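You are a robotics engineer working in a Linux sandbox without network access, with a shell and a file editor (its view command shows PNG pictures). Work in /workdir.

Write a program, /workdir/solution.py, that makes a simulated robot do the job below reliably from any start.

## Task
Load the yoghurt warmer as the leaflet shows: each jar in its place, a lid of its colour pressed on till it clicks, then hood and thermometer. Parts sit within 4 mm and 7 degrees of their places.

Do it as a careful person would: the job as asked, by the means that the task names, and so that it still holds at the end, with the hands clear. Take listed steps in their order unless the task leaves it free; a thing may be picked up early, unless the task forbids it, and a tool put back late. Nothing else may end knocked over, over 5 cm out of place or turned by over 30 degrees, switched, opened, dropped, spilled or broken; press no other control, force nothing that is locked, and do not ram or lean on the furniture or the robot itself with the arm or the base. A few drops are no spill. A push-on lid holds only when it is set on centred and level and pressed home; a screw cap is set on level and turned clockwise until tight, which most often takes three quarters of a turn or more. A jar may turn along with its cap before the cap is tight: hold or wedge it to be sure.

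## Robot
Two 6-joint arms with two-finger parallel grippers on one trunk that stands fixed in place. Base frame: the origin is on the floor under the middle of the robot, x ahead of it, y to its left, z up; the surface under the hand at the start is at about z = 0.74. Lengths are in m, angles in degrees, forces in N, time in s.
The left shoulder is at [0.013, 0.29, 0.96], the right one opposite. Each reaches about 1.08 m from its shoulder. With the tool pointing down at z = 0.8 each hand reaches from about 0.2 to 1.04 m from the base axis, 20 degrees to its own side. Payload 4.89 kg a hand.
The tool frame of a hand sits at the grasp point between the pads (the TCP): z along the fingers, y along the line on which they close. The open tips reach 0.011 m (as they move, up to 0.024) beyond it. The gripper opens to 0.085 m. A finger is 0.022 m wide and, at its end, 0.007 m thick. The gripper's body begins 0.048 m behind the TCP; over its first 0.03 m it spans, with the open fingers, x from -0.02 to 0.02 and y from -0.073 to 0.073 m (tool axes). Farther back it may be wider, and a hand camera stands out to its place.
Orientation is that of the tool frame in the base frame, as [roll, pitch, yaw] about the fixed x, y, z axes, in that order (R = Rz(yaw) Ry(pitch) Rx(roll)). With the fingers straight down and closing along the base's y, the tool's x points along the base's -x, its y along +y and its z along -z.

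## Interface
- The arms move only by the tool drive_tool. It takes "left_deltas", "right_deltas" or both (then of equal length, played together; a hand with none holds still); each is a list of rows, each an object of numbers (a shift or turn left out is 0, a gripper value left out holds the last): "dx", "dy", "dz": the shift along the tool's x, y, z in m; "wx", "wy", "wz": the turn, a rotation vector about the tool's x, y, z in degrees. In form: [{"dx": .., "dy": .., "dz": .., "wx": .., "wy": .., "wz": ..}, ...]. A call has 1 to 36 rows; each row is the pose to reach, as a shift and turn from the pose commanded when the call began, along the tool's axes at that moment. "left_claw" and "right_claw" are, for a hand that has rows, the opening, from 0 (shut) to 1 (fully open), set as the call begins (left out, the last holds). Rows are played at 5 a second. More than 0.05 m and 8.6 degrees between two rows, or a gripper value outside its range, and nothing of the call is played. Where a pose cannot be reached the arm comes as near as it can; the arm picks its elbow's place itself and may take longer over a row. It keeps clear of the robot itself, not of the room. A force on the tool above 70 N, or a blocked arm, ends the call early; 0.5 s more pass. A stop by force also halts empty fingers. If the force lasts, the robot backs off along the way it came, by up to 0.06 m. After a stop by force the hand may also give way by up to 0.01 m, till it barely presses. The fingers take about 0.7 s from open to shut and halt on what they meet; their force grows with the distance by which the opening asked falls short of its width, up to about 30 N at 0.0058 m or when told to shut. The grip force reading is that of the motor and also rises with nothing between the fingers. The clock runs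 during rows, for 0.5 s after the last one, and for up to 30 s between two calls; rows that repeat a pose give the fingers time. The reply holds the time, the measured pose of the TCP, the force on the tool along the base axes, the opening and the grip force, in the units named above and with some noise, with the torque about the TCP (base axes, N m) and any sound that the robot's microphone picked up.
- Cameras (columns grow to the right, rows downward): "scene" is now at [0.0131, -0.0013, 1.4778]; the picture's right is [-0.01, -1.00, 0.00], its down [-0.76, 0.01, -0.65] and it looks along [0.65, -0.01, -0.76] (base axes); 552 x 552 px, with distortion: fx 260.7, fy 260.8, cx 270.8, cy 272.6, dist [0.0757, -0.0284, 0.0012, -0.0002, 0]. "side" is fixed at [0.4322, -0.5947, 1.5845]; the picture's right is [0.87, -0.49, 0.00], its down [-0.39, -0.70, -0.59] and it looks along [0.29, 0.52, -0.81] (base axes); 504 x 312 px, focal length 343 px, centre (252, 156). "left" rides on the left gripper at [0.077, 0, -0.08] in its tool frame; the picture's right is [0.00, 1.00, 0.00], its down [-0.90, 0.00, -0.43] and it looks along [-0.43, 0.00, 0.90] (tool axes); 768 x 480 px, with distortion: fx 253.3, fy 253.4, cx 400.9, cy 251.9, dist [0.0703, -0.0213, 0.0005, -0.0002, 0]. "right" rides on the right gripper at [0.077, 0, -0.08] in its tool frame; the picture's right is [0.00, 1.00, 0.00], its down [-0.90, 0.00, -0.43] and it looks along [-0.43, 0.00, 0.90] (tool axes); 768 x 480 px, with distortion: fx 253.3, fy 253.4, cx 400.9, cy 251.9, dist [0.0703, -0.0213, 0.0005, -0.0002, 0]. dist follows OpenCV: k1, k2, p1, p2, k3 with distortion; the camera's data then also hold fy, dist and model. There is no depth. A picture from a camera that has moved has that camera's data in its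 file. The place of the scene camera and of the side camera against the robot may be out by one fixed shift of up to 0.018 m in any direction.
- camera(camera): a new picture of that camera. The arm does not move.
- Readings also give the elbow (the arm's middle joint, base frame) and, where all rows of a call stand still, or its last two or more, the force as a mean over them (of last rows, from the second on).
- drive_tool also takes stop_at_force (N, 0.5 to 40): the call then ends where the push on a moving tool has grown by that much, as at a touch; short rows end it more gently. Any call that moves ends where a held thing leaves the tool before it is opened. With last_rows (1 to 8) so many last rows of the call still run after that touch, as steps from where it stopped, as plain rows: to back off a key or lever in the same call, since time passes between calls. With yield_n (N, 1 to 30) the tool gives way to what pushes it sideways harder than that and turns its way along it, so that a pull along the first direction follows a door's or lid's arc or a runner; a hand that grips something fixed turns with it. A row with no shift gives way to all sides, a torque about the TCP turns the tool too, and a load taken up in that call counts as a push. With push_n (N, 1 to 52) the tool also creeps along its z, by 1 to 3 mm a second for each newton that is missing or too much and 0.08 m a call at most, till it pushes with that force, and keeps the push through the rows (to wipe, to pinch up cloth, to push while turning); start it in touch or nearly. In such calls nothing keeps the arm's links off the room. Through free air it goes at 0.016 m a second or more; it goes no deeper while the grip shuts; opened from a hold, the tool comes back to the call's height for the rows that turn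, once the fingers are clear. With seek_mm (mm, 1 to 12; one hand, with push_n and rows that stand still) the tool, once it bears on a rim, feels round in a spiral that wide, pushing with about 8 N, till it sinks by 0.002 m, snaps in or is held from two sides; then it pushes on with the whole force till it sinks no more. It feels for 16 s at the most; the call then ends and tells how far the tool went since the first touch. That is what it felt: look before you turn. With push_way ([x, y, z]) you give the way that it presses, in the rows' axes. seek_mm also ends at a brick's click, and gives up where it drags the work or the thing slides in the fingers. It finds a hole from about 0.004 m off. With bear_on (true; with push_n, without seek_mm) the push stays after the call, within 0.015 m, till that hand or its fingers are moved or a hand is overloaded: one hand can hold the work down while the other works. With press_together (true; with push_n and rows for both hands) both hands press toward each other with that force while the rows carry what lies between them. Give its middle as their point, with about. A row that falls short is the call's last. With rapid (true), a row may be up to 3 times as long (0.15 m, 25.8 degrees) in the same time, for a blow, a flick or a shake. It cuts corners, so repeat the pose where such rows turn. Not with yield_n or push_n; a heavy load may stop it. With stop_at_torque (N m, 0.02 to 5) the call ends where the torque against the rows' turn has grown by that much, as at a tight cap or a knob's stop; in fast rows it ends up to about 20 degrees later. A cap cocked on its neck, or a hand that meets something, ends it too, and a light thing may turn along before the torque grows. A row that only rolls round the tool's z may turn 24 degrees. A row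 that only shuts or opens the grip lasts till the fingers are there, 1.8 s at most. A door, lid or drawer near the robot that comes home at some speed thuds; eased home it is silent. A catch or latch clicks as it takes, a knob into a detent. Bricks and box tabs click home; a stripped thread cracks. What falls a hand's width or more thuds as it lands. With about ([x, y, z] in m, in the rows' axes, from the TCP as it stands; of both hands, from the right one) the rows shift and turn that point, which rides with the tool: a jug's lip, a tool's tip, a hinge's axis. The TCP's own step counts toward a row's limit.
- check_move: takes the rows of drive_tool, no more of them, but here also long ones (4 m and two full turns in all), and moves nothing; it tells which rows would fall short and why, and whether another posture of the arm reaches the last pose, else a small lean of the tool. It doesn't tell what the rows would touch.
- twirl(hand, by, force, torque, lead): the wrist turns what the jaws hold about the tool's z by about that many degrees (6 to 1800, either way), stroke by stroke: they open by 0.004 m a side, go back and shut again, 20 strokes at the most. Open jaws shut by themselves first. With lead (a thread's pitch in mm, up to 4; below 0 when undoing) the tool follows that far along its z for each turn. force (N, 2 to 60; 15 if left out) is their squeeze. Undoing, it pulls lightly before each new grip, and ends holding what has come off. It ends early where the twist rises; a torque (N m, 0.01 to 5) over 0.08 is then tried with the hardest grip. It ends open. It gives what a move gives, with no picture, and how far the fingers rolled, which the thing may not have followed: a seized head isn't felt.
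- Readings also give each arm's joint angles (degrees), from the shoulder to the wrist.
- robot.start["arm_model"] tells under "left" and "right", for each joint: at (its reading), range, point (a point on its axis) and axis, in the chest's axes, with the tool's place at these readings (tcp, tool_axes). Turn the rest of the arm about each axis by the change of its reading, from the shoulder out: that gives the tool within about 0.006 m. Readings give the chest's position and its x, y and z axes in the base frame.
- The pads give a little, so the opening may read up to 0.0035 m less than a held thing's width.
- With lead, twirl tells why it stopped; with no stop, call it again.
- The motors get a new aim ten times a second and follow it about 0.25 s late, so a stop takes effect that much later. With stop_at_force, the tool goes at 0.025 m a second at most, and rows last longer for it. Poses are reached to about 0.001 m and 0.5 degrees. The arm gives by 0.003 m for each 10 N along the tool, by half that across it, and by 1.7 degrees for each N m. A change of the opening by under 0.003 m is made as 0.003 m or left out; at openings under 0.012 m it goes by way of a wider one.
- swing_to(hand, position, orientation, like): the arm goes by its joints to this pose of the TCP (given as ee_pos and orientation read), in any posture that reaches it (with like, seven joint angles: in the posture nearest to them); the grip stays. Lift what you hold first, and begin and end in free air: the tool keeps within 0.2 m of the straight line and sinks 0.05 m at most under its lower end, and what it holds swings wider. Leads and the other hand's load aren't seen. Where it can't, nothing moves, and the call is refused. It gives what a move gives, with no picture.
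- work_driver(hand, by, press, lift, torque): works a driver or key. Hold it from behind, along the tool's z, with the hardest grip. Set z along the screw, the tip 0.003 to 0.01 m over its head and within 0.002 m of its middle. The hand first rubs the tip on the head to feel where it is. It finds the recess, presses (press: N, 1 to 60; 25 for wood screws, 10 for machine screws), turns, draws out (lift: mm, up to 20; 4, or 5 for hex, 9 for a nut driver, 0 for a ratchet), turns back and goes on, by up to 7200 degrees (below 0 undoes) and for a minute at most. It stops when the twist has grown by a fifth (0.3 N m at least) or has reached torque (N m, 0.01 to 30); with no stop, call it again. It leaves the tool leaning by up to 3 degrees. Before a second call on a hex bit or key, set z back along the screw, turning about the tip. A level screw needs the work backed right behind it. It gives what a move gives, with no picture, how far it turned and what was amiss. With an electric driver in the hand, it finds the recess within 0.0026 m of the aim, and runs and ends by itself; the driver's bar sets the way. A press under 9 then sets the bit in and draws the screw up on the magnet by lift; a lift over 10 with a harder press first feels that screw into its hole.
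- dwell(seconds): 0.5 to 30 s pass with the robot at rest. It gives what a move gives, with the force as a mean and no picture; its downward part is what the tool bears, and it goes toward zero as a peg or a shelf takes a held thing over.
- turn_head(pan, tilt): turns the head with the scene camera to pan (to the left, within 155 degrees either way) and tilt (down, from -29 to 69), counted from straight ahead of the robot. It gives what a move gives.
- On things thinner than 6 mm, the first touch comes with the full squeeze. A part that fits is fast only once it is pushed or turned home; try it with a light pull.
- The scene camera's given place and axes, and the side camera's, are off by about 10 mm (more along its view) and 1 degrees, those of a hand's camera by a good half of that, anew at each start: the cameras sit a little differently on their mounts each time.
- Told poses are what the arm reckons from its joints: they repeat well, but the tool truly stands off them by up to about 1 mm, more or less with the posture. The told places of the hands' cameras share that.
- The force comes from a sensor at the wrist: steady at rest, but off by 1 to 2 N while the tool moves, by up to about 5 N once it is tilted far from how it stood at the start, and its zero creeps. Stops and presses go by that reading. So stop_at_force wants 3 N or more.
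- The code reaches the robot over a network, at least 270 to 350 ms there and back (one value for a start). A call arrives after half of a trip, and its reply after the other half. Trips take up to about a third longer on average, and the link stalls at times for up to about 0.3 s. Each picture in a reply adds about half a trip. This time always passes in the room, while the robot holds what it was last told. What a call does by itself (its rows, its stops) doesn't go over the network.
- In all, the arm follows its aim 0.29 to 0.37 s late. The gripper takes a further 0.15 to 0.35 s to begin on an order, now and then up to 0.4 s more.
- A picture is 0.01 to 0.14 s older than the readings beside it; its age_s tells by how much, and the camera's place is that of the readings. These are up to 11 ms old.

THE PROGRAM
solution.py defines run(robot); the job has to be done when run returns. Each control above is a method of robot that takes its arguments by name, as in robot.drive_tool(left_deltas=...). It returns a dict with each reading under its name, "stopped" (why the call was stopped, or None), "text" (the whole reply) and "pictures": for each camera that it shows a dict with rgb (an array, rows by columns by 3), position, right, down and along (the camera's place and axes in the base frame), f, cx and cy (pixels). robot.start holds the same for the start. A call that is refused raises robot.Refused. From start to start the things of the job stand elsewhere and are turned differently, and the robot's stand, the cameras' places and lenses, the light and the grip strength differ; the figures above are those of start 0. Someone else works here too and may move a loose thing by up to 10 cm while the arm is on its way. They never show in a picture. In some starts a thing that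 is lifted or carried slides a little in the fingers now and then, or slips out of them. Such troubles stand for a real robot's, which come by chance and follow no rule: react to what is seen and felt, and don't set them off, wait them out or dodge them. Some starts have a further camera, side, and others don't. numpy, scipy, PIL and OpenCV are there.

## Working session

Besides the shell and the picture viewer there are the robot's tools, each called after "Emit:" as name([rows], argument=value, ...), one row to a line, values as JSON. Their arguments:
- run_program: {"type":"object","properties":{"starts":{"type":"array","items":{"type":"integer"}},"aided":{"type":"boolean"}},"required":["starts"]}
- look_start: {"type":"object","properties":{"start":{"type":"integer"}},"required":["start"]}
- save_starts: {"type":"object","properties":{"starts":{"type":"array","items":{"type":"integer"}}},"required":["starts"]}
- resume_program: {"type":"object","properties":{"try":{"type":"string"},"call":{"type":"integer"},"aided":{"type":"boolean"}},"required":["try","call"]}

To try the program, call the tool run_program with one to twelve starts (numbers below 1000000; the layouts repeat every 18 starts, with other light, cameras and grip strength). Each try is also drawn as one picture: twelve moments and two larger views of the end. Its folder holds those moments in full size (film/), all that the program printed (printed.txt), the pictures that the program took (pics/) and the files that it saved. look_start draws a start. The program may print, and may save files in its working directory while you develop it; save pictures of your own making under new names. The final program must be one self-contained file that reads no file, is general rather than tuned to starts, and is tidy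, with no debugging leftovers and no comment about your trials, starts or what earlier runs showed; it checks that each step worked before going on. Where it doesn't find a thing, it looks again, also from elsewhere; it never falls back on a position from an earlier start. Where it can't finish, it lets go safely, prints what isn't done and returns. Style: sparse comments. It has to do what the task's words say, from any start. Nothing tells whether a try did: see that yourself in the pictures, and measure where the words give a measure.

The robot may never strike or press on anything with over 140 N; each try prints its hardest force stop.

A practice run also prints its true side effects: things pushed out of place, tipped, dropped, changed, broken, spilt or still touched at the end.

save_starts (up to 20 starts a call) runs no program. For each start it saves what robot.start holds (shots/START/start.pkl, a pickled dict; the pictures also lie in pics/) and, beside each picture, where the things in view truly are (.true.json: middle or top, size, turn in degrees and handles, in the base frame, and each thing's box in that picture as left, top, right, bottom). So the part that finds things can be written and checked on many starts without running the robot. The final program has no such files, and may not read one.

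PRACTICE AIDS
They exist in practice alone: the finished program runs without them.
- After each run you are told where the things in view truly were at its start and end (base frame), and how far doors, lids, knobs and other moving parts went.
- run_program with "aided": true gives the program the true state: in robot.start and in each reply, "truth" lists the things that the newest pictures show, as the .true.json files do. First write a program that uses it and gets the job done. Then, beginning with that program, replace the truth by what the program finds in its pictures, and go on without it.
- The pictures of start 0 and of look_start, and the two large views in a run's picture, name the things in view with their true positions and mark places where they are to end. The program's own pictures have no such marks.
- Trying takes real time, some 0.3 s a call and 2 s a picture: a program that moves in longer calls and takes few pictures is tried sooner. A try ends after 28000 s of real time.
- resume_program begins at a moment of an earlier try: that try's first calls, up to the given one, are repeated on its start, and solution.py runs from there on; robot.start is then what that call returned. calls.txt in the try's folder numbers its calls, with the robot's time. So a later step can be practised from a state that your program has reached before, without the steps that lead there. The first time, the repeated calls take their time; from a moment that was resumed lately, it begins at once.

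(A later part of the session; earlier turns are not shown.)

```bash
cd /workdir && cat s3_job.py
```

```text
# ---------------------------------------------------------------- the table

AREA_CENTRE, AREA_REACH = (0.75, 0.08), (0.44, 0.7)
SURVEY_HEIGHT = 1.06
SURVEY_STOPS = {  # x, y, yaw, tilt
    "left": [(0.5, 0.5, 0, 0), (0.7, 0.5, 30, 0), (0.88, 0.45, -20, 10),
             (0.86, 0.2, 20, 10), (0.7, 0.17, -30, 0), (0.5, 0.17, 0, 0)],
    "right": [(0.5, -0.33, 0, 0), (0.7, -0.35, -30, 0), (0.88, -0.33, 20, 10),
              (0.84, -0.1, 0, 10), (0.68, -0.06, 30, 0), (0.5, -0.06, 0, 0)],
}


class Stuck(Exception):
    """The job cannot be carried on."""


class Table:
    """Knows where the things are, and moves the arms among them."""

    def __init__(self, robot):
        self.arms = [Arm(robot, side) for side in ("right", "left")]
        self.leaflet, self.warmer, self.block, self.rack, self.hood, self.thermometer = map(
            Thing, (LEAFLET_KIND, WARMER_KIND, BLOCK_KIND, RACK_KIND, HOOD_KIND, THERMOMETER_KIND))
        self.lids = [Thing(LID_KINDS[c]) for c in COLOURS * 2]
        self.jars = [Thing(JAR_KINDS[c]) for c in COLOURS * 2]
        self.things = [self.leaflet, self.warmer, self.block, self.rack, self.hood,
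                       *self.lids, *self.jars, self.thermometer]
        self.outline, self.strains, self.fitted = None, {}, []

    def standing(self, but=None):
        return [t for t in self.things if t.local and t is not but and t.host not in self.arms]

    def gap(self, points, but=None, limit=0.1):
        """The least distance from these points to any standing thing."""
        low, high = points.min(axis=0) - limit, points.max(axis=0) + limit
        for thing in self.standing(but):
            corners = thing.pose(thing.points)
            if (corners.min(axis=0) < high).all() and (corners.max(axis=0) > low).all():
                limit = min(limit, thing.distance(points).min())
        return limit

    def room(self, arm, tool, points, but=None):
        wrist = arm.wrist(tool)[3]
        return min(self.gap(points, but, 0.025), self.gap(wrist, but, 0.085) - 0.06,
                   wrist[:, 2].min() - TABLE - 0.06)

    def hover(self, arm, tool, lowest=None):
        """The tool pose raised until the hand and its load pass over all but the leaflet."""
        top = max(t.pose(t.points)[:, 2].max() for t in self.standing(self.leaflet))
        lowest = lowest or arm.body(tool)[:, 2].min()
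        return tool.shifted(UP * max(top + 0.02 - lowest, 0))

    def travel(self, arm, goal):
        for other in self.arms:
            if other is not arm and goal is not arm.home:
                self.park(other)
        routes = []
        for lift, back in sorted(product((0, 0.04, 0.1, 0.18), (0, 0.05, 0.12, 0.2)), key=sum):
            vias = [p.shifted([-back, 0, lift]) for p in (arm.aim, goal)] if lift or back else []
            stops = [arm.aim, *vias, goal]
            poses = [p for leg in zip(stops, stops[1:]) for p in arm.path(*leg, 0.02)]
            rooms = [self.room(arm, p, arm.body(p)) for p in [arm.aim] + poses]
            if all(arm.wrist(p)[1] < 0.812 for p in poses):
                routes.append((min(rooms), stops[1:]))
                if min(rooms) > min(0.014, rooms[0], rooms[-1]) - 2 * MM:
                    break
        room, stops = max(routes, key=lambda route: route[0], default=(0, []))
        if room <= 0:
            raise Mishap(f"the {arm.side} arm has no clear way")
        for stop in stops:
            arm.move(stop, 0.025 if arm.held else 0.045)

    def park(self, arm):
        if not arm.parked:
            self.travel(arm, arm.home)

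    def look(self, arms, eye, target):
        """A view of the target from that place, or None where no hand can take it."""
        options = []
        for arm, yaw, tilt in product(arms, range(0, 360, 20), (0, 15, 30)):
            axes = hand_axes(yaw, tilt)
            tool = Frame(eye - axes @ CAMERA, axes)
            x, y, _ = unit(target - eye) @ axes
            if -0.5 < x < 0.1 and abs(y) < 0.5 and arm.effort(tool) < np.inf:
                options.append((arm.effort(tool), arm, tool))
        for _, arm, tool in sorted(options, key=lambda option: option[0]):
            if self.room(arm, tool, arm.body(tool)) > 0.012:
                self.travel(arm, tool)
                return arm.view()
        return None

    def candidates(self, swept, thing, count=1):
        """The best poses of a sweep at places that no other thing takes up."""
        scores, places, yaws = swept
        middle = thing.points.mean(axis=0)[0] * 2 * (thing is self.thermometer)
        ahead = places + middle * np.c_[np.cos(np.radians(yaws)), np.sin(np.radians(yaws)), 0 * yaws]
        keep = np.flatnonzero(scores > thing.kind.least)
        for other, points in product(self.standing(thing), (places, ahead)):
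            keep = keep[other.distance(points[keep] - UP * thing.kind.rest) > 0.012]
        if not len(keep):
            return []
        found = peaks((scores[keep], places[keep], yaws[keep]), count, 0.06)
        return [pose for score, pose in found if score > 0]

    def examine_thermometer(self, pose, arms):
        """Its exact pose from close views in the plane of the dial, or None if it is not there."""
        kind = THERMOMETER_KIND
        views = [self.look(arms, pose([0.01, y, 0.17]), pose([0.025, 0, 0])) for y in (-0.04, 0.04)]
        views = [view for view in views if view]
        if not views:
            return None
        yaws = pose.yaw + np.arange(-20, 21, 1.0)
        score, pose = peaks(sweep(views, kind.coarse, pose.xy, 0.03, yaws, kind.rest, MM))[0]
        found = fit(views, kind.shape, pose, reaches=(3, 2, 1.6))
        return found.pose if score > 0.45 and found.support > 0.5 else None

    def spot(self, views, things, slack=0):
        sweeps = {}
        for thing in things:
            thing.pose = None
        for thing in things:
            kind = thing.kind
            if kind not in sweeps:
                sweeps[kind] = sweep(views, kind.coarse or kind.shape, AREA_CENTRE, AREA_REACH,
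                                     kind.yaws, kind.rest, (2.4 + slack) * MM, slack)
            if thing is self.thermometer:
                poses = (self.examine_thermometer(pose, self.arms)
                         for pose in self.candidates(sweeps[kind], thing, 5))
            else:
                poses = self.candidates(sweeps[kind], thing)
            thing.pose = next(filter(None, poses), None)

    def tour(self, shift=0.0):
        """Views of the whole table from above, for each arm."""
        views = {}
        for arm in self.arms:
            replies = []
            for x, y, yaw, tilt in SURVEY_STOPS[arm.side]:
                self.travel(arm, Frame([x - abs(shift), y + shift, SURVEY_HEIGHT],
                                       hand_axes(yaw, tilt)))
                if arm.opening < 0.08:
                    arm.jaws(FULL_OPENING)
                replies.append(arm.picture())
            if arm.grey is None:
                arm.grey = np.median([arm.view(reply).grey for reply in replies], axis=0)
            views[arm] = [arm.view(reply) for reply in replies]
        return views

    def calibrate(self, views, things, reach):
        marks = [(t.kind.coarse, t.kind.shape, t.pose) for t in things if t.pose]
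        for arm in self.arms:
            arm.mount, agreed = calibrate(views[arm], marks, arm.mount, reach)

    def first_survey(self):
        views = self.tour()
        wide = sum(views.values(), [])
        vivid = [lid for lid in self.lids if lid.kind is not LID_KINDS["white"]]
        self.spot(wide, [self.leaflet] + vivid, slack=1)
        places = [lid.pose.xy for lid in vivid if lid.pose]
        if not places or not self.leaflet.pose:
            raise Mishap("the lids or the leaflet are not in sight")
        for arm in self.arms:
            base = arm.shoulder[:2]
            out = min(places, key=lambda xy: length(xy - [0.5, 0])) - base
            x, y = base + unit(out) * min(length(out), 0.8)
            x = min(x, self.leaflet.pose.origin[0] - 0.16)
            for yaw, height in ((-75, 0.12), (0, 0.14), (75, 0.12)):
                self.travel(arm, Frame([x, y, TABLE + height], hand_axes(yaw - 30 * arm.sign)))
                views[arm].append(arm.view())
        self.calibrate(views, vivid, 0.025)
        self.spot(wide, self.things[:-1])
        self.calibrate(views, self.lids + self.jars, 0.008)
        self.spot(wide, [self.thermometer])
        if not self.warmer.pose or not self.leaflet.pose:
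            raise Mishap("the warmer or the leaflet is not in sight")
        self.warmer.pose = face_panel(wide, self.warmer.pose)
        self.outline = cv2.convexHull(np.float32([t.pose.xy for t in self.standing()]))
        return read_plan(wide, self.leaflet.pose)

    def survey(self, shift=0.0):
        """Finds all loose things anew."""
        views = sum(self.tour(shift).values(), [])
        self.find_warmer(views, 0.2)
        self.spot(views, [t for t in self.things[2:] if not t.host])

    def find_warmer(self, views, reach=0.13):
        """Updates the warmer's pose; tells whether it still was where it was thought to be."""
        closed = self.hood.host is self.warmer
        mark, shape, swing = (self.hood, KNOB, 0) if closed else (self.warmer, WARMER, 39)
        old = mark.pose
        scores, places, yaws = sweep(views, shape, old.xy, reach,
                                     old.yaw + np.arange(-swing, swing + 1, 1.5),
                                     old.origin[2] - TABLE)
        scores[length(places - old.origin) < 0.005] *= 1.15
        found = fit(views, shape, peaks((scores, places, yaws))[0][1], (2, 2, 0, 0, 0, swing / 30))
        if found.support > 0.3:
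            self.warmer.pose = found.pose @ old.inverse() @ self.warmer.pose
        return found.support > 0.3 and length(found.pose.xy - old.xy) < 0.008


# ---------------------------------------------------------------- the job

Plan = namedtuple("Plan", "cost arm thing grip goal")
NO_PLAN = Plan(np.inf, None, None, None, None)
Task = namedtuple("Task", "kind host seat")
STEM_DOWN = turn("y", 90)


class Job(Table):
    def strain(self, arm, thing, pose, grip):
        """The cost of holding a thing at a pose; infinite where the hand does not fit or reach."""
        tool = pose @ grip.tool
        key = arm, thing, *np.rint(tool(np.eye(3)) / MM).ravel()
        if key not in self.strains:
            cost = max(arm.effort(tool), arm.effort(tool.shifted(UP * 0.09)))
            if cost < np.inf:
                room = self.room(arm, tool, tool(hand_points(grip.width + 6 * MM)), thing)
                cost += 0.012 / room if room > MM else np.inf
            self.strains[key] = cost
        return self.strains[key]

    def plan(self, thing, start, goals, steepest=90):
        """The easiest way to carry a thing to one of the goals in a single grip."""
        best = NO_PLAN
        picks = [(self.strain(arm, thing, start, grip) + 0.5 * arm.parked, arm, grip)
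                 for arm in self.arms for grip in thing.kind.grips
                 if (goals[0] @ grip.tool).axes[2, 2] < -np.cos(np.radians(steepest))]
        for cost, arm, grip in sorted(picks, key=lambda pick: pick[0]):
            if cost >= best.cost:
                break
            for goal in goals:
                twist = 3 - np.sum(start.axes * goal.axes)
                total = cost + self.strain(arm, thing, goal, grip) + twist / 8
                if total < best.cost:
                    best = Plan(total, arm, thing, grip, goal)
        return best

    def free_places(self, thing, yaws):
        """Poses on the bare table, the roomiest and handiest first."""
        places = []
        for x, y, yaw in lattice(np.arange(0.45, 1.0, 0.03), np.arange(-0.4, 0.6, 0.03), yaws):
            if cv2.pointPolygonTest(self.outline, (x, y), True) > -0.01:
                pose = flat((x, y), thing.kind.rest, yaw)
                gap = self.gap(pose(thing.points), thing, 0.07)
                far = max(length(pose.xy - arm.shoulder[:2]) for arm in self.arms)
                cost = 4 * max(far - 0.82, 0) + length(pose.xy - thing.pose.xy) - 6 * gap
                if gap > 0.012:
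                    places.append((cost, pose))
        return [pose for _, pose in sorted(places, key=lambda place: place[0])]

    def plan_relay(self, thing, goals):
        """The first leg of a way by a place on the table, with the cost of both legs."""
        best = NO_PLAN
        lying = thing is self.thermometer
        places = self.free_places(thing, range(90, 271, 45) if lying else [thing.pose.yaw])
        turns = range(0, 360, 15) if len(thing.kind.yaws) == 1 else [0]
        for i, place in enumerate(places[:160:2]):
            if i >= 4 and best.cost < np.inf:
                break
            onward = self.plan(thing, place, goals, thing.kind.steepest)
            if onward.cost < best.cost:
                first = self.plan(thing, thing.pose, [place.spun(t) for t in turns])
                if first.cost + onward.cost < best.cost:
                    best = first._replace(cost=first.cost + onward.cost)
        return best

    def rise(self, arm):
        arm.move(self.hover(arm, arm.aim), 0.012)

    def pick(self, arm, thing, grip):
        kind = thing.kind
        if arm.opening < 0.08:
            arm.jaws(FULL_OPENING)
        if thing is self.thermometer:
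            pose = self.examine_thermometer(thing.pose, [arm])
        else:
            self.travel(arm, self.hover(arm, thing.pose @ grip.tool))
            found = locate(arm.view(), kind.shape, thing.pose, 0.012,
                           4 * (len(kind.yaws) > 1), (kind.coarse or []) + kind.shape)
            pose = found.pose if found.support > 0.45 else None
        if not pose:
            thing.move_to(None, thing.pose)
            raise Mishap(f"the {kind.name} is not where it was")
        thing.move_to(None, pose)
        tool = pose @ grip.tool
        room = self.room(arm, tool, tool(hand_points(grip.width + 6 * MM)), thing)
        self.travel(arm, self.hover(arm, tool).shifted(UP * 0.005))
        arm.jaws(grip.width + np.clip(room + 3 * MM, 6 * MM, 24 * MM))
        if arm.lower(tool) > 2 * MM:
            raise Mishap(f"something is in the way of the {kind.name}")
        arm.jaws(0)
        if abs(arm.opening + MM - grip.width) > 3 * MM:
            raise Mishap(f"the fingers missed the {kind.name}")
        arm.held, arm.grip = thing, grip
        thing.move_to(arm, pose)
        thing.local = thing.local.shifted([0, -thing.local(grip.anchor)[1], 0])
        self.rise(arm)

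    def measure_load(self, arm, views):
        """Corrects the pose of the held thing in the hand."""
        thing, view = arm.held, views[-1]
        pivot = view.tool @ Frame(thing.local(arm.grip.anchor))
        found = fit([view], thing.kind.in_hand or thing.kind.shape, view.tool @ thing.local,
                    (3, 1, 3, 1, 6, 4), pivot=pivot)
        change = thing.local.inverse() @ view.tool.inverse() @ found.pose
        if thing is not self.thermometer and found.support > 0.5 and length(change(thing.points) - thing.points).max() > 3 * MM:
            thing.local = thing.local @ change

    def sight(self, arm, host, seat):
        """Looks past the load at the warmer and the host, and at the load itself."""
        thing = arm.held
        wide = thing in (self.rack, self.hood)
        asides = [(0.01, -0.11), (0.01, 0.11)] if wide else [(0.04, 0)]
        for attempt in range(4):
            above = self.hover(arm, host.pose @ seat @ thing.local.inverse())
            left = above.axes[:, 1] * [1, 1, 0]
            views, pasts = [], []
            for ahead, aside in asides:
                shift = np.cross(left, UP) * ahead + left * aside
                tools = [above.shifted(shift * share + UP * (lift + 0.03 * (attempt // 2)))
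                         for share in (1, 0.7, 0.3, 0) for lift in (0, 0.04)]
                for tool in tools:
                    if arm.effort(tool) < np.inf and self.room(arm, tool, arm.body(tool)) > 0.012:
                        self.travel(arm, tool)
                        views.append(arm.view())
                        self.measure_load(arm, views)
                        pasts.append(views[-1].without([thing]))
                        break
            if not views:
                break
            filling = [t for t in self.jars + self.lids if t.host and t is not thing]
            if self.find_warmer([view.without(filling) for view in pasts]):
                if host not in (self.warmer, self.hood):
                    self.refit([view.without(filling * (host is self.rack)) for view in pasts], host)
                return
        raise Mishap(f"the place for the {thing.kind.name} is not in sight")

    def refit(self, views, thing):
        found = fit(views, thing.kind.shape, thing.pose, (2, 2, 0, 0, 0, 1), (3, 2, 1.6))
        if found.support > 0.4:
            thing.pose = found.pose
        return found.support > 0.4

    def let_go(self, arm):
        thing = arm.release()
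        arm.jaws(arm.grip.width + 6 * MM)
        return thing

    def insert(self, arm, host, seat):
        thing = arm.held
        for _ in range(4):
            self.sight(arm, host, seat)
            tool = host.pose @ seat @ thing.local.inverse()
            self.travel(arm, self.hover(arm, tool))
            left = arm.lower(tool.shifted(-UP * 5 * MM), step=3 * MM) - 5 * MM
            if left > 3 * MM:
                arm.drive([arm.aim] * 2, push_n=10, seek_mm=5,
                          push_way=(-UP @ arm.aim.axes).tolist())
                goal = arm.aim.shifted(UP * (tool.origin[2] - arm.aim.origin[2] - 5 * MM))
                left = arm.lower(goal, step=3 * MM) - 5 * MM
            if abs(left) < 3 * MM:
                self.let_go(arm).move_to(host, host.pose @ seat)
                self.rise(arm)
                return
            self.rise(arm)
        raise Mishap(f"the {thing.kind.name} does not go into its place")

    def set_down(self, arm, place):
        thing = arm.held
        self.travel(arm, self.hover(arm, place @ thing.local.inverse()))
        self.measure_load(arm, [arm.view()])
        tool = place @ thing.local.inverse()
        self.travel(arm, self.hover(arm, tool))
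        if arm.lower(tool.shifted(-UP * 4 * MM), step=3 * MM) > 9 * MM:
            raise Mishap(f"something is under the {thing.kind.name}")
        self.let_go(arm).pose = place
        self.rise(arm)

    def press(self, arm, lid):
        """Presses a lid home with the fingertips until it clicks."""
        if not arm.clicked:
            arm.jaws(0.013)
            top = lid.pose.origin + UP * (LID_TOP + tip_reach(0.013))
            tool = Frame(top, hand_axes(arm.aim.yaw + 180))
            arm.move(tool.shifted(UP * 0.01))
            if abs(arm.lower(tool.shifted(-UP * 5 * MM), step=2 * MM) - 6.5 * MM) < 4 * MM:
                for force in (28, 40, 52):
                    if not arm.clicked:
                        arm.drive([arm.aim] * 8, push_n=force)
            arm.move(tool.shifted(UP * 0.045))
        if not arm.clicked:
            raise Mishap(f"the {lid.kind.name} did not click")

    def confirm(self, arm, thing, seat):
        """Checks from above that a fitted part sits in its place."""
        arm.jaws(FULL_OPENING)
        if thing is self.thermometer:
            face = Frame(thing.pose([-DIAL_HALF, 0, 0]))
            view = self.look([arm], face([-0.04, 0, 0.13]), face.origin)
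            found = fit([view], DIAL_FACE, face, SLIDE)
            seated = found.support > 0.4 and length(found.pose.xy - face.xy) < 4 * MM
        else:
            view = arm.view()
            self.find_warmer([view.without(t for t in self.jars + self.lids if t.host)]
                             if thing is not self.hood else [view])
            seated = (self.refit([view], thing)
                      and length(thing.local.origin - seat.origin) < 3.5 * MM)
        if not seated:
            raise Mishap(f"the {thing.kind.name} does not sit in its place")

    def goals(self, task):
        turns = (0, 180) if task.kind in (RACK_KIND, HOOD_KIND) else range(0, 360, 15)
        return [(task.host.pose @ task.seat).spun(t) for t in turns]

    def advance(self, tasks):
        """Carries the handiest part to its seat, or else to where a hand can take it there."""
        self.strains.clear()
        pairs = [(thing, task) for thing, task in product(self.standing(), tasks)
                 if thing.kind is task.kind and thing not in self.fitted]
        pairs = [pair for pair in pairs if pair[0].host] or pairs
        if not pairs:
            raise Mishap(f"no {tasks[0].kind.name} is in sight")
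        ways = [(self.plan(thing, thing.pose, self.goals(task), task.kind.steepest), task)
                for thing, task in pairs]
        plan, task = min(ways, key=lambda way: way[0].cost - 20 * self.goals(way[1])[0].origin[0])
        if plan.cost > 9:
            for thing, some in dict(pairs).items():
                relay = self.plan_relay(thing, self.goals(some))
                if relay.cost < plan.cost:
                    plan, task = relay, None
        _, arm, thing, grip, goal = plan
        if not thing:
            raise Mishap(f"no hand can take the {task.kind.name}")
        if task:
            seat = task.host.pose.inverse() @ goal
            self.pick(arm, thing, grip)
            arm.clicked = False
            self.insert(arm, task.host, seat)
            if thing in self.lids:
                self.press(arm, thing)
            self.confirm(arm, thing, seat)
            self.fitted.append(thing)
            tasks.remove(task)
        else:
            self.pick(arm, thing, grip)
            self.set_down(arm, goal)

    def free_hands(self):
        for arm in self.arms:
            if not arm.held and arm.opening < 0.075:
                arm.jaws(arm.opening + 8 * MM)
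            self.rise(arm)
            if arm.held:
                thing = arm.held
                for place in self.free_places(thing, range(0, 360, 45)):
                    if self.strain(arm, thing, place, arm.grip) < 6:
                        self.set_down(arm, place)
                        break

    def install(self, tasks):
        for attempt in range(2 * len(tasks) + 6):
            try:
                self.advance(tasks)
                if not tasks:
                    return
            except Mishap as mishap:
                print(f"Trying again: {mishap}.")
                self.free_hands()
                self.survey((0, 0.04, -0.04)[attempt % 3])
        raise Stuck(f"the {tasks[0].kind.name} could not be fitted")

    def load_warmer(self):
        for arm in self.arms:
            arm.move(Frame([*arm.aim.xy, SURVEY_HEIGHT], arm.aim.axes))
        colours = self.first_survey()
        self.install([Task(RACK_KIND, self.warmer, Frame(UP * WARMER_FLOOR))])
        way = np.sign(self.rack.local.axes[0, 0])
        self.install([Task(JAR_KINDS[colour], self.rack, Frame([way * x, way * y, 0]))
                      for (x, y), colour in zip(HOLES, colours)])
        self.install([Task(lid.kind, jar, Frame(UP * LID_SEAT))
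                      for lid, jar in zip(self.lids, self.jars)])
        self.install([Task(HOOD_KIND, self.warmer, Frame(UP * WARMER_LEDGE))])
        self.install([Task(THERMOMETER_KIND, self.hood,
                           Frame(UP * (KNOB_TOP + DIAL_HALF), STEM_DOWN))])


def run(robot):
    job = Job(robot)
    try:
        job.load_warmer()
        print("The warmer is loaded.")
    except (Stuck, Mishap) as problem:
        print(f"Not done: {problem}.")
    for arm in job.arms:
        job.park(arm)
```

```bash
cd /workdir && cat dev.py build.sh ed.py lg.sh seg.sh rp.py pv.py; ls
```

```text
# ---- development wrapper
import pickle, time, traceback, os
cv2.setNumThreads(1)
np.set_printoptions(precision=1, suppress=True, linewidth=200)
class Dev:
    out=None; truth=[]; n=0; pics=0; job=None; mishaps=0; limit=MAXMISHAPS; quiet=False
def log(*a): print(*a,file=Dev.out,flush=True)
class Rec:
    def __init__(s,r): s.r=r; s.start=r.start; s.Refused=r.Refused; s.f=open('rec.pkl','wb'); pickle.dump({k:v for k,v in r.start.items() if k!='pictures'},s.f)
    def __getattr__(s,name):
        def call(**k):
            r=getattr(s.r,name)(**k)
            q=dict(r); q['pictures']={c:{**p,'rgb':cv2.imencode('.png',p['rgb'])[1]} for c,p in (r.get('pictures') or {}).items()}
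            pickle.dump((name,k,q),s.f); s.f.flush(); return r
        return call
class Logged:
    def __init__(s,r): s.r=r; s.start=r.start; s.Refused=r.Refused
    def __getattr__(s,name):
        def call(**k):
            r=getattr(s.r,name)(**k); Dev.n+=1
            if name=='camera':
                Dev.truth=r.get('truth',[]); log(f'  #{Dev.n} pic {k["camera"]}')
            else:
                h='left' if 'left_deltas' in k else 'right'
                o={a[-5:]:np.round(b,2).tolist() for a,b in k.items() if 'deltas' not in a}
                x={a[:50]:str(b)[:150] for a,b in r.items() if a not in s.start and a not in('truth','pictures') and 'mean f' not in a and 'allow' not in a and 'as was asked' not in str(b)}
                log(f'  #{Dev.n}{"" if o or x else "~"} t{r["t"]:.0f} {h[0]}',(np.array(r[h+'_ee_pos'])-[0,0,TABLE])*1e3,'F',np.array(r[h+'_force']),'w%.1f'%(r[h+'_grip_width']*1e3),o or '',x or '','touch' if 'as was asked' in str(r['stopped']) else '')
            return r
        return call
def terr(thing):
    n=thing.kind.name.split()[-1]; n={'jar':'yoghurt jar','warmer':'yoghurt warmer'}.get(n,n)
    c=[t for t in Dev.truth if n in t['name']]
    if not c or not thing.local: return ''
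    m=thing.pose((thing.points.min(0)+thing.points.max(0))/2)
    t=min(c,key=lambda t:length(m-t['centre']))
    return 'err %s yaw %.1f tilt %s'%((m-t['centre'])*1e3,wrap(thing.pose.yaw-t['yaw'],90) if len(thing.kind.yaws)>1 else 0,t['tilt'])
def brief(a):
    if isinstance(a,Thing): return a.kind.name
    if isinstance(a,Arm): return a.side
    if isinstance(a,Grip): return 'grip(w%.0f lean%.0f)'%(a.width*1e3,a.tool.lean)
    if isinstance(a,Frame): return '%s y%.1f'%(a.origin*1e3,a.yaw)
    if isinstance(a,(list,dict)): return '[%d]'%len(a)
    return str(a)
def spy(cls,name,after=None):
    f=getattr(cls,name,None)
    if not f: return
    def g(self,*a,**k):
        Dev.job=self
        if not after: log(name.upper(),*map(brief,a),'cpu%.0f'%time.process_time())
        r=f(self,*a,**k)
        if after: log(' ',name,brief(r),after(self,*a))
        return r
    setattr(cls,name,g)
for _n in('pick','insert','set_down','press','confirm','survey','free_hands','advance','plan_relay'): spy(Job,_n)
spy(Job,'find_warmer',lambda s,*a:terr(s.warmer)); spy(Job,'refit',lambda s,v,t,*a:brief(t)+' '+brief(t.local)+' '+terr(t))
spy(Job,'measure_load',lambda s,a,*v:terr(a.held)); spy(Job,'examine_thermometer',lambda s,*a:'')
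spy(Job,'spot',lambda s,v,ts,*a:'; '.join(t.kind.name+' '+(str(np.int32(np.r_[t.pose.xy*1e3,t.pose.yaw])) if t.pose else 'NONE') for t in ts))
_fit,_cal,_peaks=fit,calibrate,peaks
def fit(views,shape,pose,*a,**k):
    r=_fit(views,shape,pose,*a,**k); d=pose.inverse()@r.pose
    if not Dev.quiet: log('    fit s%.2f v%.2f'%(r.support,r.seen),d.origin*1e3,d.rotation)
    Dev.last=(views,shape,pose,r); Dev.hook(views,shape,pose,r)
    return r
Dev.hook=lambda *a:None
def peaks(*a,**k):
    r=_peaks(*a,**k)
    if not Dev.quiet: log('    ~peaks',[round(float(s),2) for s,p in r])
    return r
def calibrate(*a):
    Dev.quiet=True; r=_cal(*a); Dev.quiet=False; log('  cal',r[0]*1e3,r[1]); return r
def _mi(self,m):
    Exception.__init__(self,m); log('MISHAP',m); Dev.mishaps+=1
    if Dev.mishaps>Dev.limit: raise KeyError('too many mishaps: '+m)
Mishap.__init__=_mi
_run=run
def run(robot,record=True):
    Dev.out=open('log.txt' if record else '/tmp/replay%d.txt'%os.getpid(),'w')
    try: _run(Logged(Rec(robot) if record else robot))
    except Exception: log(traceback.format_exc()); print(traceback.format_exc()[-300:])
#!/bin/bash
cd /workdir; cat s1_vision.py s2_arm.py s3_job.py > core.py
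if [ "$1" = final ]; then cp core.py solution.py; else (cat core.py; sed "s/MAXMISHAPS/${1:-3}/" dev.py) > solution.py; cp solution.py devsol.py; fi
OMP_NUM_THREADS=1 python -c "import solution"
def sub(f,*pairs):
    s=open(f).read()
    for a,b in zip(pairs[::2],pairs[1::2]):
        if isinstance(a,tuple):
            i=s.index(a[0]);j=s.index(a[1],i) if a[1] else len(s);s=s[:i]+b+s[j:]
        else:
            assert s.count(a)==1,(s.count(a),a);s=s.replace(a,b)
    open(f,'w').write(s)
#!/bin/bash
# lg.sh START [from-pattern] : compact log
d=$(ls -d /workdir/runs/*_start$1 | tail -1)
sed -n "/${2:-ADVANCE}/,\$p" $d/log.txt | grep -v '~' | grep -v "_claw': [01]\.[1-9]\|_claw': 1.0\|ADVANCE" | sed 's/  */ /g; s/ None//; s/ cpu.*//' | cut -c1-220
#!/bin/bash
# seg.sh START from to : compact log between call numbers
d=$(ls -d /workdir/runs/*_start$1 | tail -1)
echo "== $d"; awk -v a=$2 -v b=$3 '{ if (match($0,/#[0-9]+/)) n=substr($0,RSTART+1,RLENGTH-1)+0; if (n>=a && n<=b) print }' $d/log.txt | grep -v "${4:-~}" | grep -v "_claw': [01]\.[1-9]\|_claw': 1.0\|ADVANCE" | sed "s/  */ /g; s/ None//; s/ cpu.*//; s/{'force': 5}//; s/{'ush_n': 10.*touch':/SEEK/" | cut -c1-200
"""rp.py RUN n1 n2 ... : replays the run's own program, draws the fits made after those picture calls into v/a.png"""
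import sys,pickle,cv2,numpy as np,glob,importlib.util
from mont import mont
def records(d):
    f=open(d+'/rec.pkl','rb');out=[]
    while True:
        try: out.append(pickle.load(f))
        except EOFError: return out
def dec(r): return {**r,'pictures':{c:{**p,'rgb':cv2.imdecode(p['rgb'],1)} for c,p in r['pictures'].items()}}
class Replay:
    Refused=ZeroDivisionError
    def __init__(s,d,last=1e9): s.R=records(d);s.start=s.R[0];s.i=0;s.last=last
    def __getattr__(s,name):
        def call(**k):
            s.i+=1
            if s.i>s.last: raise SystemExit
            n,_,r=s.R[s.i];assert n==name,(s.i,n,name);return dec(r)
        return call
def module(d):
    sp=importlib.util.spec_from_file_location('m',d+'/solution.py');m=importlib.util.module_from_spec(sp);sys.modules['m']=m;sp.loader.exec_module(m);return m
def overlay(v,items,S=2,mask=True):
    im=v.picture['rgb'].copy()
    if mask: im[np.isnan(v.image[...,0]),2]+=20
    im=cv2.resize(im,None,fx=S,fy=S,interpolation=cv2.INTER_CUBIC)
    for shape,pose,c in items:
        for e in shape:
            for u in (v.project(pose(e.points))+.5)*S: cv2.circle(im,(int(u[0]),int(u[1])),1,c,-1)
    return im
def rundir(a): return sorted(glob.glob(f'runs/*_start{a}'))[-1] if a.isdigit() else 'runs/'+a
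if __name__=='__main__':
    raw=sys.argv[1]=='raw'
    if raw: del sys.argv[1]
    d=rundir(sys.argv[1]);ns=list(map(int,sys.argv[2:]))
    if raw:
        R=records(d);mont([list(dec(R[n][2])['pictures'].values())[0]['rgb'] for n in ns],'v/a.png',cols=min(2,len(ns)),scale=1,rot=True);sys.exit()
    m=module(d);D={}
    def hook(views,shape,pose,r):
        if m.Dev.n in ns: D.setdefault(m.Dev.n,(views[-1],[]))[1].append((shape,r.pose,(255,0,0)))
    m.Dev.hook=hook
    try: m.run(Replay(d,max(ns)),False)
    except SystemExit: pass
    mont([overlay(*D[n],mask=False) for n in ns if n in D],'v/a.png',cols=min(2,len(ns)),scale=.55,rot=True)
"""offline access to recorded views with the current core"""
from core import *
import rp,re,sys
from mont import mont
from functools import lru_cache
cv2.setNumThreads(1)
np.set_printoptions(precision=1,suppress=True,linewidth=170)
class Run:
    def __init__(s,d):
        s.d=rp.rundir(str(d));s.R=rp.records(s.d);s.log=open(s.d+'/log.txt').read()
        c=[np.array(x.split(),float)*MM for x in re.findall(r'cal \[(.*?)\]',s.log)];s.M={'right':c[-2],'left':c[-1]}
        s.pics=[n for n in range(1,len(s.R)) if s.R[n][0]=='camera'];s.g={h:None for h in s.M}
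        for h in s.M: s.g[h]=np.median([s.view(n).grey for n in [n for n in s.pics if s.R[n][1]['camera']==h][:6]],0)
    def view(s,n):
        h=s.R[n][1]['camera'];k=n-1
        while s.R[k][0]=='camera': k-=1
        return View({**s.R[k][2],**rp.dec(s.R[n][2])},h,s.M[h],s.g[h])
    def truth(s,n,name,near=None):
        c=[t for t in s.R[n][2]['truth'] if name in t['name']]
        if near is None: near=np.array(s.R[n-1][2][s.R[n][1]['camera']+'_ee_pos'])
        t=min(c,key=lambda t:length(t['centre']-near))
        return Frame(np.array(t['centre'])-UP*t['size'][2]/2,turn('z',t['yaw'])),t
    def after(s,pat): return [int(x) for x in re.findall(pat+r'[\s\S]*?#(\d+) pic',s.log)]
def crop(v,pt,r,items=(),S=3):
    u=np.int32(v.project(np.array(pt)));u=np.clip(u,r,[768-r,480-r])
    return rp.overlay(v,[(sh,P,(255,0,0)) for sh,P in items],S,False)[(u[1]-r)*S:(u[1]+r)*S,(u[0]-r)*S:(u[0]+r)*S]
ba.py
base.py
build.sh
cal1.npy
core.py
dev.py
devsol.py
dump.py
dump.txt
e1.py
e2.py
e3.py
e4.py
ed.py
lay.py
lg.sh
m2.py
m3.py
meas.py
mont.py
off.py
pics
pv.py
reach.py
rp.py
runs
s1_vision.py
s2_arm.py
s3_job.py
seg.sh
shots
solution.py
start0
t1.py
t2.py
t3.py
t4.py
t5.py
t6.py
t7.py
t8.py
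t9.py
v
```

```bash
cd /workdir && ls runs; cat dump.txt | head -60; ls runs/009_start2 runs/009_start2/film | head -40; cat mont.py
```

```text
002_start1
003_start1
004_start1
005_start18
005_start19
005_start20
005_start21
005_start22
005_start23
005_start24
005_start25
005_start26
005_start27
005_start28
005_start29
006_start0
006_start30
006_start31
006_start32
006_start33
006_start34
006_start35
007_start2
008_start2
009_start2
010_start0
010_start1
010_start3
010_start4
010_start5
010_start6
== 0 [0.5519, 0.0968, 1.0701] [180.0, 0.0, -180.0] [0.4901, -0.3621, 0.9879] [0.0, -0.0001, 0.9598] [-0.8, 49.4] {'scene': ((552, 552, 3), 260.7), 'right': ((480, 768, 3), 253.3), 'left': ((480, 768, 3), 253.3), 'side': ((312, 504, 3), 342.6)}
    dial thermometer [0.641, -0.138, 0.758] [0.036, 0.036, 0.072] -28.0 90 [0.74, 0.776] []
    jar lid [0.549, -0.238, 0.746] [0.054, 0.054, 0.013] -95.0 0 [0.74, 0.753] []
    jar lid [0.55, -0.077, 0.746] [0.054, 0.054, 0.013] -88.0 0 [0.74, 0.753] []
    jar lid [0.726, -0.355, 0.746] [0.054, 0.054, 0.013] 166.0 0 [0.74, 0.753] []
    jar lid [0.727, -0.131, 0.746] [0.054, 0.054, 0.013] 29.0 0 [0.74, 0.753] []
    jar lid [0.817, -0.153, 0.746] [0.054, 0.054, 0.013] 36.0 0 [0.74, 0.753] []
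    jar lid [0.839, -0.399, 0.746] [0.054, 0.054, 0.013] -132.0 0 [0.74, 0.753] []
    jar rack [0.839, 0.419, 0.769] [0.217, 0.147, 0.058] -179.0 0 [0.74, 0.798] []
    pandan yoghurt jar [0.659, -0.437, 0.769] [0.05, 0.05, 0.058] -24.0 0 [0.74, 0.798] []
    pandan yoghurt jar [0.754, 0.169, 0.769] [0.05, 0.05, 0.058] 2.0 0 [0.74, 0.798] []
    plain yoghurt jar [0.664, -0.272, 0.769] [0.05, 0.05, 0.058] 151.0 0 [0.74, 0.798] []
    plain yoghurt jar [0.971, -0.198, 0.769] [0.05, 0.05, 0.058] 114.0 0 [0.74, 0.798] []
    taro yoghurt jar [0.783, -0.254, 0.769] [0.05, 0.05, 0.058] 163.0 0 [0.74, 0.798] []
    taro yoghurt jar [0.887, -0.306, 0.769] [0.05, 0.05, 0.058] -162.0 0 [0.74, 0.798] []
    warmer hood [0.608, 0.332, 0.771] [0.228, 0.158, 0.062] -90.0 0 [0.74, 0.802] []
    yoghurt warmer [0.749, 0.014, 0.765] [0.236, 0.166, 0.051] -3.0 0 [0.74, 0.791] []
== 1 [0.6104, 0.2132, 1.0815] [-180.0, 0.1, 179.9] [0.633, -0.3034, 1.0395] [0.0, 0.0001, 0.96] [12.9, 51.4] {'scene': ((552, 552, 3), 248.3), 'right': ((480, 768, 3), 253.3), 'left': ((480, 768, 3), 253.3), 'side': ((312, 504, 3), 353.8)}
    dial thermometer [0.434, 0.185, 0.758] [0.036, 0.036, 0.072] -24.0 90 [0.74, 0.776] []
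    jar lid [0.468, -0.07, 0.746] [0.054, 0.054, 0.013] -54.0 0 [0.74, 0.753] []
    jar lid [0.486, -0.179, 0.746] [0.054, 0.054, 0.013] -25.0 0 [0.74, 0.753] []
    jar lid [0.489, -0.29, 0.746] [0.054, 0.054, 0.013] -95.0 0 [0.74, 0.753] []
    jar lid [0.498, 0.051, 0.746] [0.054, 0.054, 0.013] -24.0 0 [0.74, 0.753] []
    jar lid [0.573, -0.142, 0.746] [0.054, 0.054, 0.013] -110.0 0 [0.74, 0.753] []
    jar lid [0.814, -0.099, 0.746] [0.054, 0.054, 0.013] 29.0 0 [0.74, 0.753] []
    jar rack [0.71, 0.463, 0.769] [0.217, 0.147, 0.058] -90.0 0 [0.74, 0.798] []
    pandan yoghurt jar [0.662, -0.12, 0.769] [0.05, 0.05, 0.058] -174.0 0 [0.74, 0.798] []
    pandan yoghurt jar [0.697, -0.005, 0.769] [0.05, 0.05, 0.058] 166.0 0 [0.74, 0.798] []
    plain yoghurt jar [0.574, -0.294, 0.769] [0.05, 0.05, 0.058] 135.0 0 [0.74, 0.798] []
    plain yoghurt jar [0.577, -0.017, 0.769] [0.05, 0.05, 0.058] -95.0 0 [0.74, 0.798] []
    taro yoghurt jar [0.661, -0.274, 0.769] [0.05, 0.05, 0.058] 82.0 0 [0.74, 0.798] []
    taro yoghurt jar [0.907, -0.166, 0.769] [0.05, 0.05, 0.058] 53.0 0 [0.74, 0.798] []
    warmer hood [0.516, 0.473, 0.771] [0.228, 0.158, 0.062] 101.0 0 [0.74, 0.802] []
    yoghurt warmer [0.662, 0.182, 0.765] [0.236, 0.166, 0.051] -90.0 0 [0.74, 0.791] []
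== 2 [0.5999, 0.2034, 1.0357] [180.0, -0.1, -179.9] [0.5521, -0.252, 1.0844] [-0.0001, -0.0001, 0.9599] [8.9, 51.3] {'scene': ((552, 552, 3), 243.7), 'right': ((480, 768, 3), 253.3), 'left': ((480, 768, 3), 253.3), 'side': ((312, 504, 3), 336.4)}
    dial thermometer [0.537, 0.257, 0.758] [0.036, 0.036, 0.072] -179.0 90 [0.74, 0.776] []
    jar lid [0.513, -0.056, 0.746] [0.054, 0.054, 0.013] 34.0 0 [0.74, 0.753] []
    jar lid [0.514, -0.189, 0.746] [0.054, 0.054, 0.013] 21.0 0 [0.74, 0.753] []
    jar lid [0.524, 0.034, 0.746] [0.054, 0.054, 0.013] 133.0 0 [0.74, 0.753] []
    jar lid [0.585, -0.373, 0.746] [0.054, 0.054, 0.013] 99.0 0 [0.74, 0.753] []
    jar lid [0.656, -0.178, 0.746] [0.054, 0.054, 0.013] -94.0 0 [0.74, 0.753] []
    jar lid [0.769, -0.296, 0.746] [0.054, 0.054, 0.013] -90.0 0 [0.74, 0.753] []
    jar rack [0.756, 0.4, 0.769] [0.217, 0.147, 0.058] -89.0 0 [0.74, 0.798] []
    pandan yoghurt jar [0.852, -0.076, 0.769] [0.05, 0.05, 0.058] -159.0 0 [0.74, 0.798] []
    pandan yoghurt jar [0.969, -0.07, 0.769] [0.05, 0.05, 0.058] 2.0 0 [0.74, 0.798] []
    plain yoghurt jar [0.613, -0.289, 0.769] [0.05, 0.05, 0.058] -33.0 0 [0.74, 0.798] []
    plain yoghurt jar [0.712, -0.076, 0.769] [0.05, 0.05, 0.058] -118.0 0 [0.74, 0.798] []
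    taro yoghurt jar [0.803, -0.209, 0.769] [0.05, 0.05, 0.058] -1.0 0 [0.74, 0.798] []
    taro yoghurt jar [0.956, -0.239, 0.769] [0.05, 0.05, 0.058] 117.0 0 [0.74, 0.798] []
    warmer hood [0.566, 0.433, 0.771] [0.228, 0.158, 0.062] -98.0 0 [0.74, 0.802] []
    yoghurt warmer [0.715, 0.13, 0.765] [0.236, 0.166, 0.051] -79.0 0 [0.74, 0.791] []
== 3 [0.4902, 0.2722, 1.0867] [-180.0, 0.0, 180.0] [0.6016, -0.271, 1.0731] [-0.0001, -0.0, 0.9599] [16.4, 41.5] {'scene': ((552, 552, 3), 252.5), 'right': ((480, 768, 3), 253.3), 'left': ((480, 768, 3), 253.3), 'side': ((312, 504, 3), 344.3)}
    dial thermometer [0.844, 0.024, 0.758] [0.036, 0.036, 0.072] 8.0 90 [0.74, 0.776] []
    jar lid [0.542, 0.033, 0.746] [0.054, 0.054, 0.013] -102.0 0 [0.74, 0.753] []
    jar lid [0.547, -0.06, 0.746] [0.054, 0.054, 0.013] 88.0 0 [0.74, 0.753] []
    jar lid [0.56, 0.17, 0.746] [0.054, 0.054, 0.013] 19.0 0 [0.74, 0.753] []
    jar lid [0.624, -0.036, 0.746] [0.054, 0.054, 0.013] 82.0 0 [0.74, 0.753] []
    jar lid [0.72, -0.136, 0.746] [0.054, 0.054, 0.013] 56.0 0 [0.74, 0.753] []
    jar lid [0.985, -0.068, 0.746] [0.054, 0.054, 0.013] 129.0 0 [0.74, 0.753] []
    jar rack [0.828, 0.587, 0.769] [0.217, 0.147, 0.058] -95.0 0 [0.74, 0.798] []
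runs/009_start2:
calls.txt
film
film.png
log.txt
pics
printed.txt
rec.pkl
solution.py

runs/009_start2/film:
00_0s.png
01_27s.png
02_60s.png
03_121s.png
04_161s.png
05_202s.png
06_270s.png
07_335s.png
08_430s.png
09_546s.png
10_688s.png
11_817s.png
import sys,glob
from PIL import Image
def mont(files,out,cols=2,scale=1.25,rot=False,crop=None):
    ims=[Image.open(f).convert('RGB') if isinstance(f,str) else Image.fromarray(f) for f in files]
    if crop: ims=[i.crop(crop) for i in ims]
    if rot: ims=[i.rotate(180) for i in ims]
    w,h=int(max(i.width for i in ims)*scale),int(max(i.height for i in ims)*scale)
    W=Image.new('RGB',(w*cols,h*((len(ims)+cols-1)//cols)))
    for k,i in enumerate(ims): W.paste(i.resize((int(i.width*scale),int(i.height*scale)),Image.LANCZOS),(k%cols*w,k//cols*h))
    W.save(out)
```

View /workdir/start0/pics/000_scene.png

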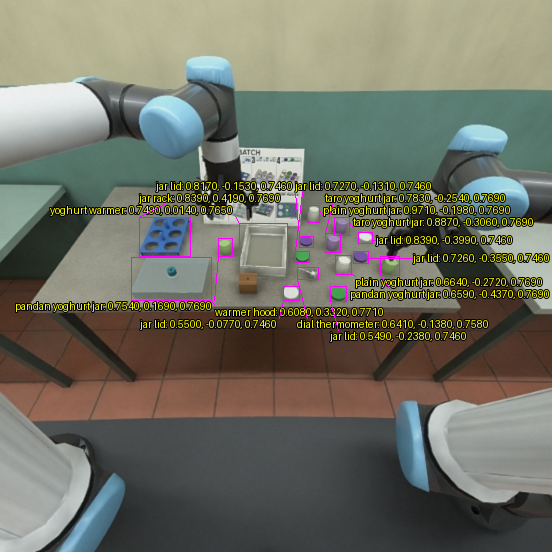

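```bash
cd /workdir && grep -n "INSERT" runs/010_start5/log.txt | cut -c1-110; ./lg.sh 5 "PICK.*hood" | head -70
```

```text
93:INSERT left warmer [ 0.  0. 10.] y180.0 cpu38
128:INSERT left rack [ 72. -37.   0.] y-90.0 cpu39
162:INSERT right rack [  0. -37.   0.] y-105.0 cpu41
263:INSERT right rack [-72. -37.   0.] y-60.0 cpu60
296:INSERT right rack [-0. 37.  0.] y-90.0 cpu60
365:INSERT right rack [-0. 37.  0.] y-75.0 cpu79
400:INSERT left rack [72. 37.  0.] y-105.0 cpu80
434:INSERT right rack [-72.  37.   0.] y-60.0 cpu80
467:INSERT right purple jar [ 0.   0.  49.2] y-30.0 cpu81
509:INSERT left white jar [ 0.   0.  49.2] y15.0 cpu82
549:INSERT left green jar [ 0.   0.  49.2] y45.0 cpu83
589:INSERT left purple jar [ 0.   0.  49.2] y-30.0 cpu83
630:INSERT right green jar [ 0.   0.  49.2] y-0.0 cpu84
692:INSERT left white jar [ 0.   0.  49.2] y60.0 cpu85
734:INSERT left warmer [ 0.  0. 44.] y180.0 cpu85
PICK left hood grip(w28 lean0)
 #389 pic left
 fit s0.68 v0.87 [-0.4 0. 0. ] [0. 0. 0.3]
 #392 t952 l [609.9 441.7 66.4] F [0.3 0.2 0.4] w52.2 {'force': 5} 
 #393 t954 l [609.8 441.8 66.3] F [-0.1 0.2 0.5] w28.1 {'_claw': 0.0} 
INSERT left warmer [ 0. 0. 44.] y180.0
 #396 pic left
 fit s0.71 v0.69 [0.5 0.5 1.3] [ 0.2 -0.1 -0.1]
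 measure_load err [ 1.4 0.2 -0.6] yaw 0.4 tilt 0
 #398 pic left
 fit s0.54 v0.71 [-0.1 1.4 -0.6] [ 1.6 -0. -0. ]
 measure_load err [ 0.4 0.9 -0.6] yaw 0.4 tilt 0
 fit s0.83 v0.17 [0. 0.1 0. ] [0. 0. 0.1]
 find_warmer True err [0.8 0. 0.4] yaw 0.2 tilt 0
 #400 t973 l [761.7 116.3 113.9] F [-0.2 0. -1.8] w28.1 {'force': 5} touch
CONFIRM left hood [ 0. 0. 44.] y180.0
 #404 pic left
 fit s0.81 v1.00 [ 0.6 -1.4 0. ] [0. 0. 0.]
 find_warmer True err [2.2 0.5 0.4] yaw 0.2 tilt 0
 fit s0.35 v0.88 [-0. 0.1 0. ] [0. 0. 0.4]
 refit False hood [ 0. 0. 44.] y180.0 err [ 1.2 0.5 -3. ] yaw 0.2 tilt 3
MISHAP the hood does not sit in its place
Traceback (most recent call last):
 File "solution.py", line 1301, in run
 try: _run(Logged(Rec(robot) if record else robot))
 File "solution.py", line 1216, in run
 job.load_warmer()
 File "solution.py", line 1208, in load_warmer
 self.install([Task(HOOD_KIND, self.warmer, Frame(UP * WARMER_LEDGE))])
 File "solution.py", line 1189, in install
 self.advance(tasks)
 File "solution.py", line 1273, in g
 r=f(self,*a,**k)
 File "solution.py", line 1167, in advance
 self.confirm(arm, thing, seat)
 File "solution.py", line 1273, in g
 r=f(self,*a,**k)
 File "solution.py", line 1135, in confirm
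 raise Mishap(f"the {thing.kind.name} does not sit in its place")
 File "solution.py", line 1296, in _mi
 if Dev.mishaps>Dev.limit: raise KeyError('too many mishaps: '+m)
 ^^^^^^^^^^^^^^^^^^^^^^^^^^^^^^^^^^^^^^
KeyError: 'too many mishaps: the hood does not sit in its place'
```

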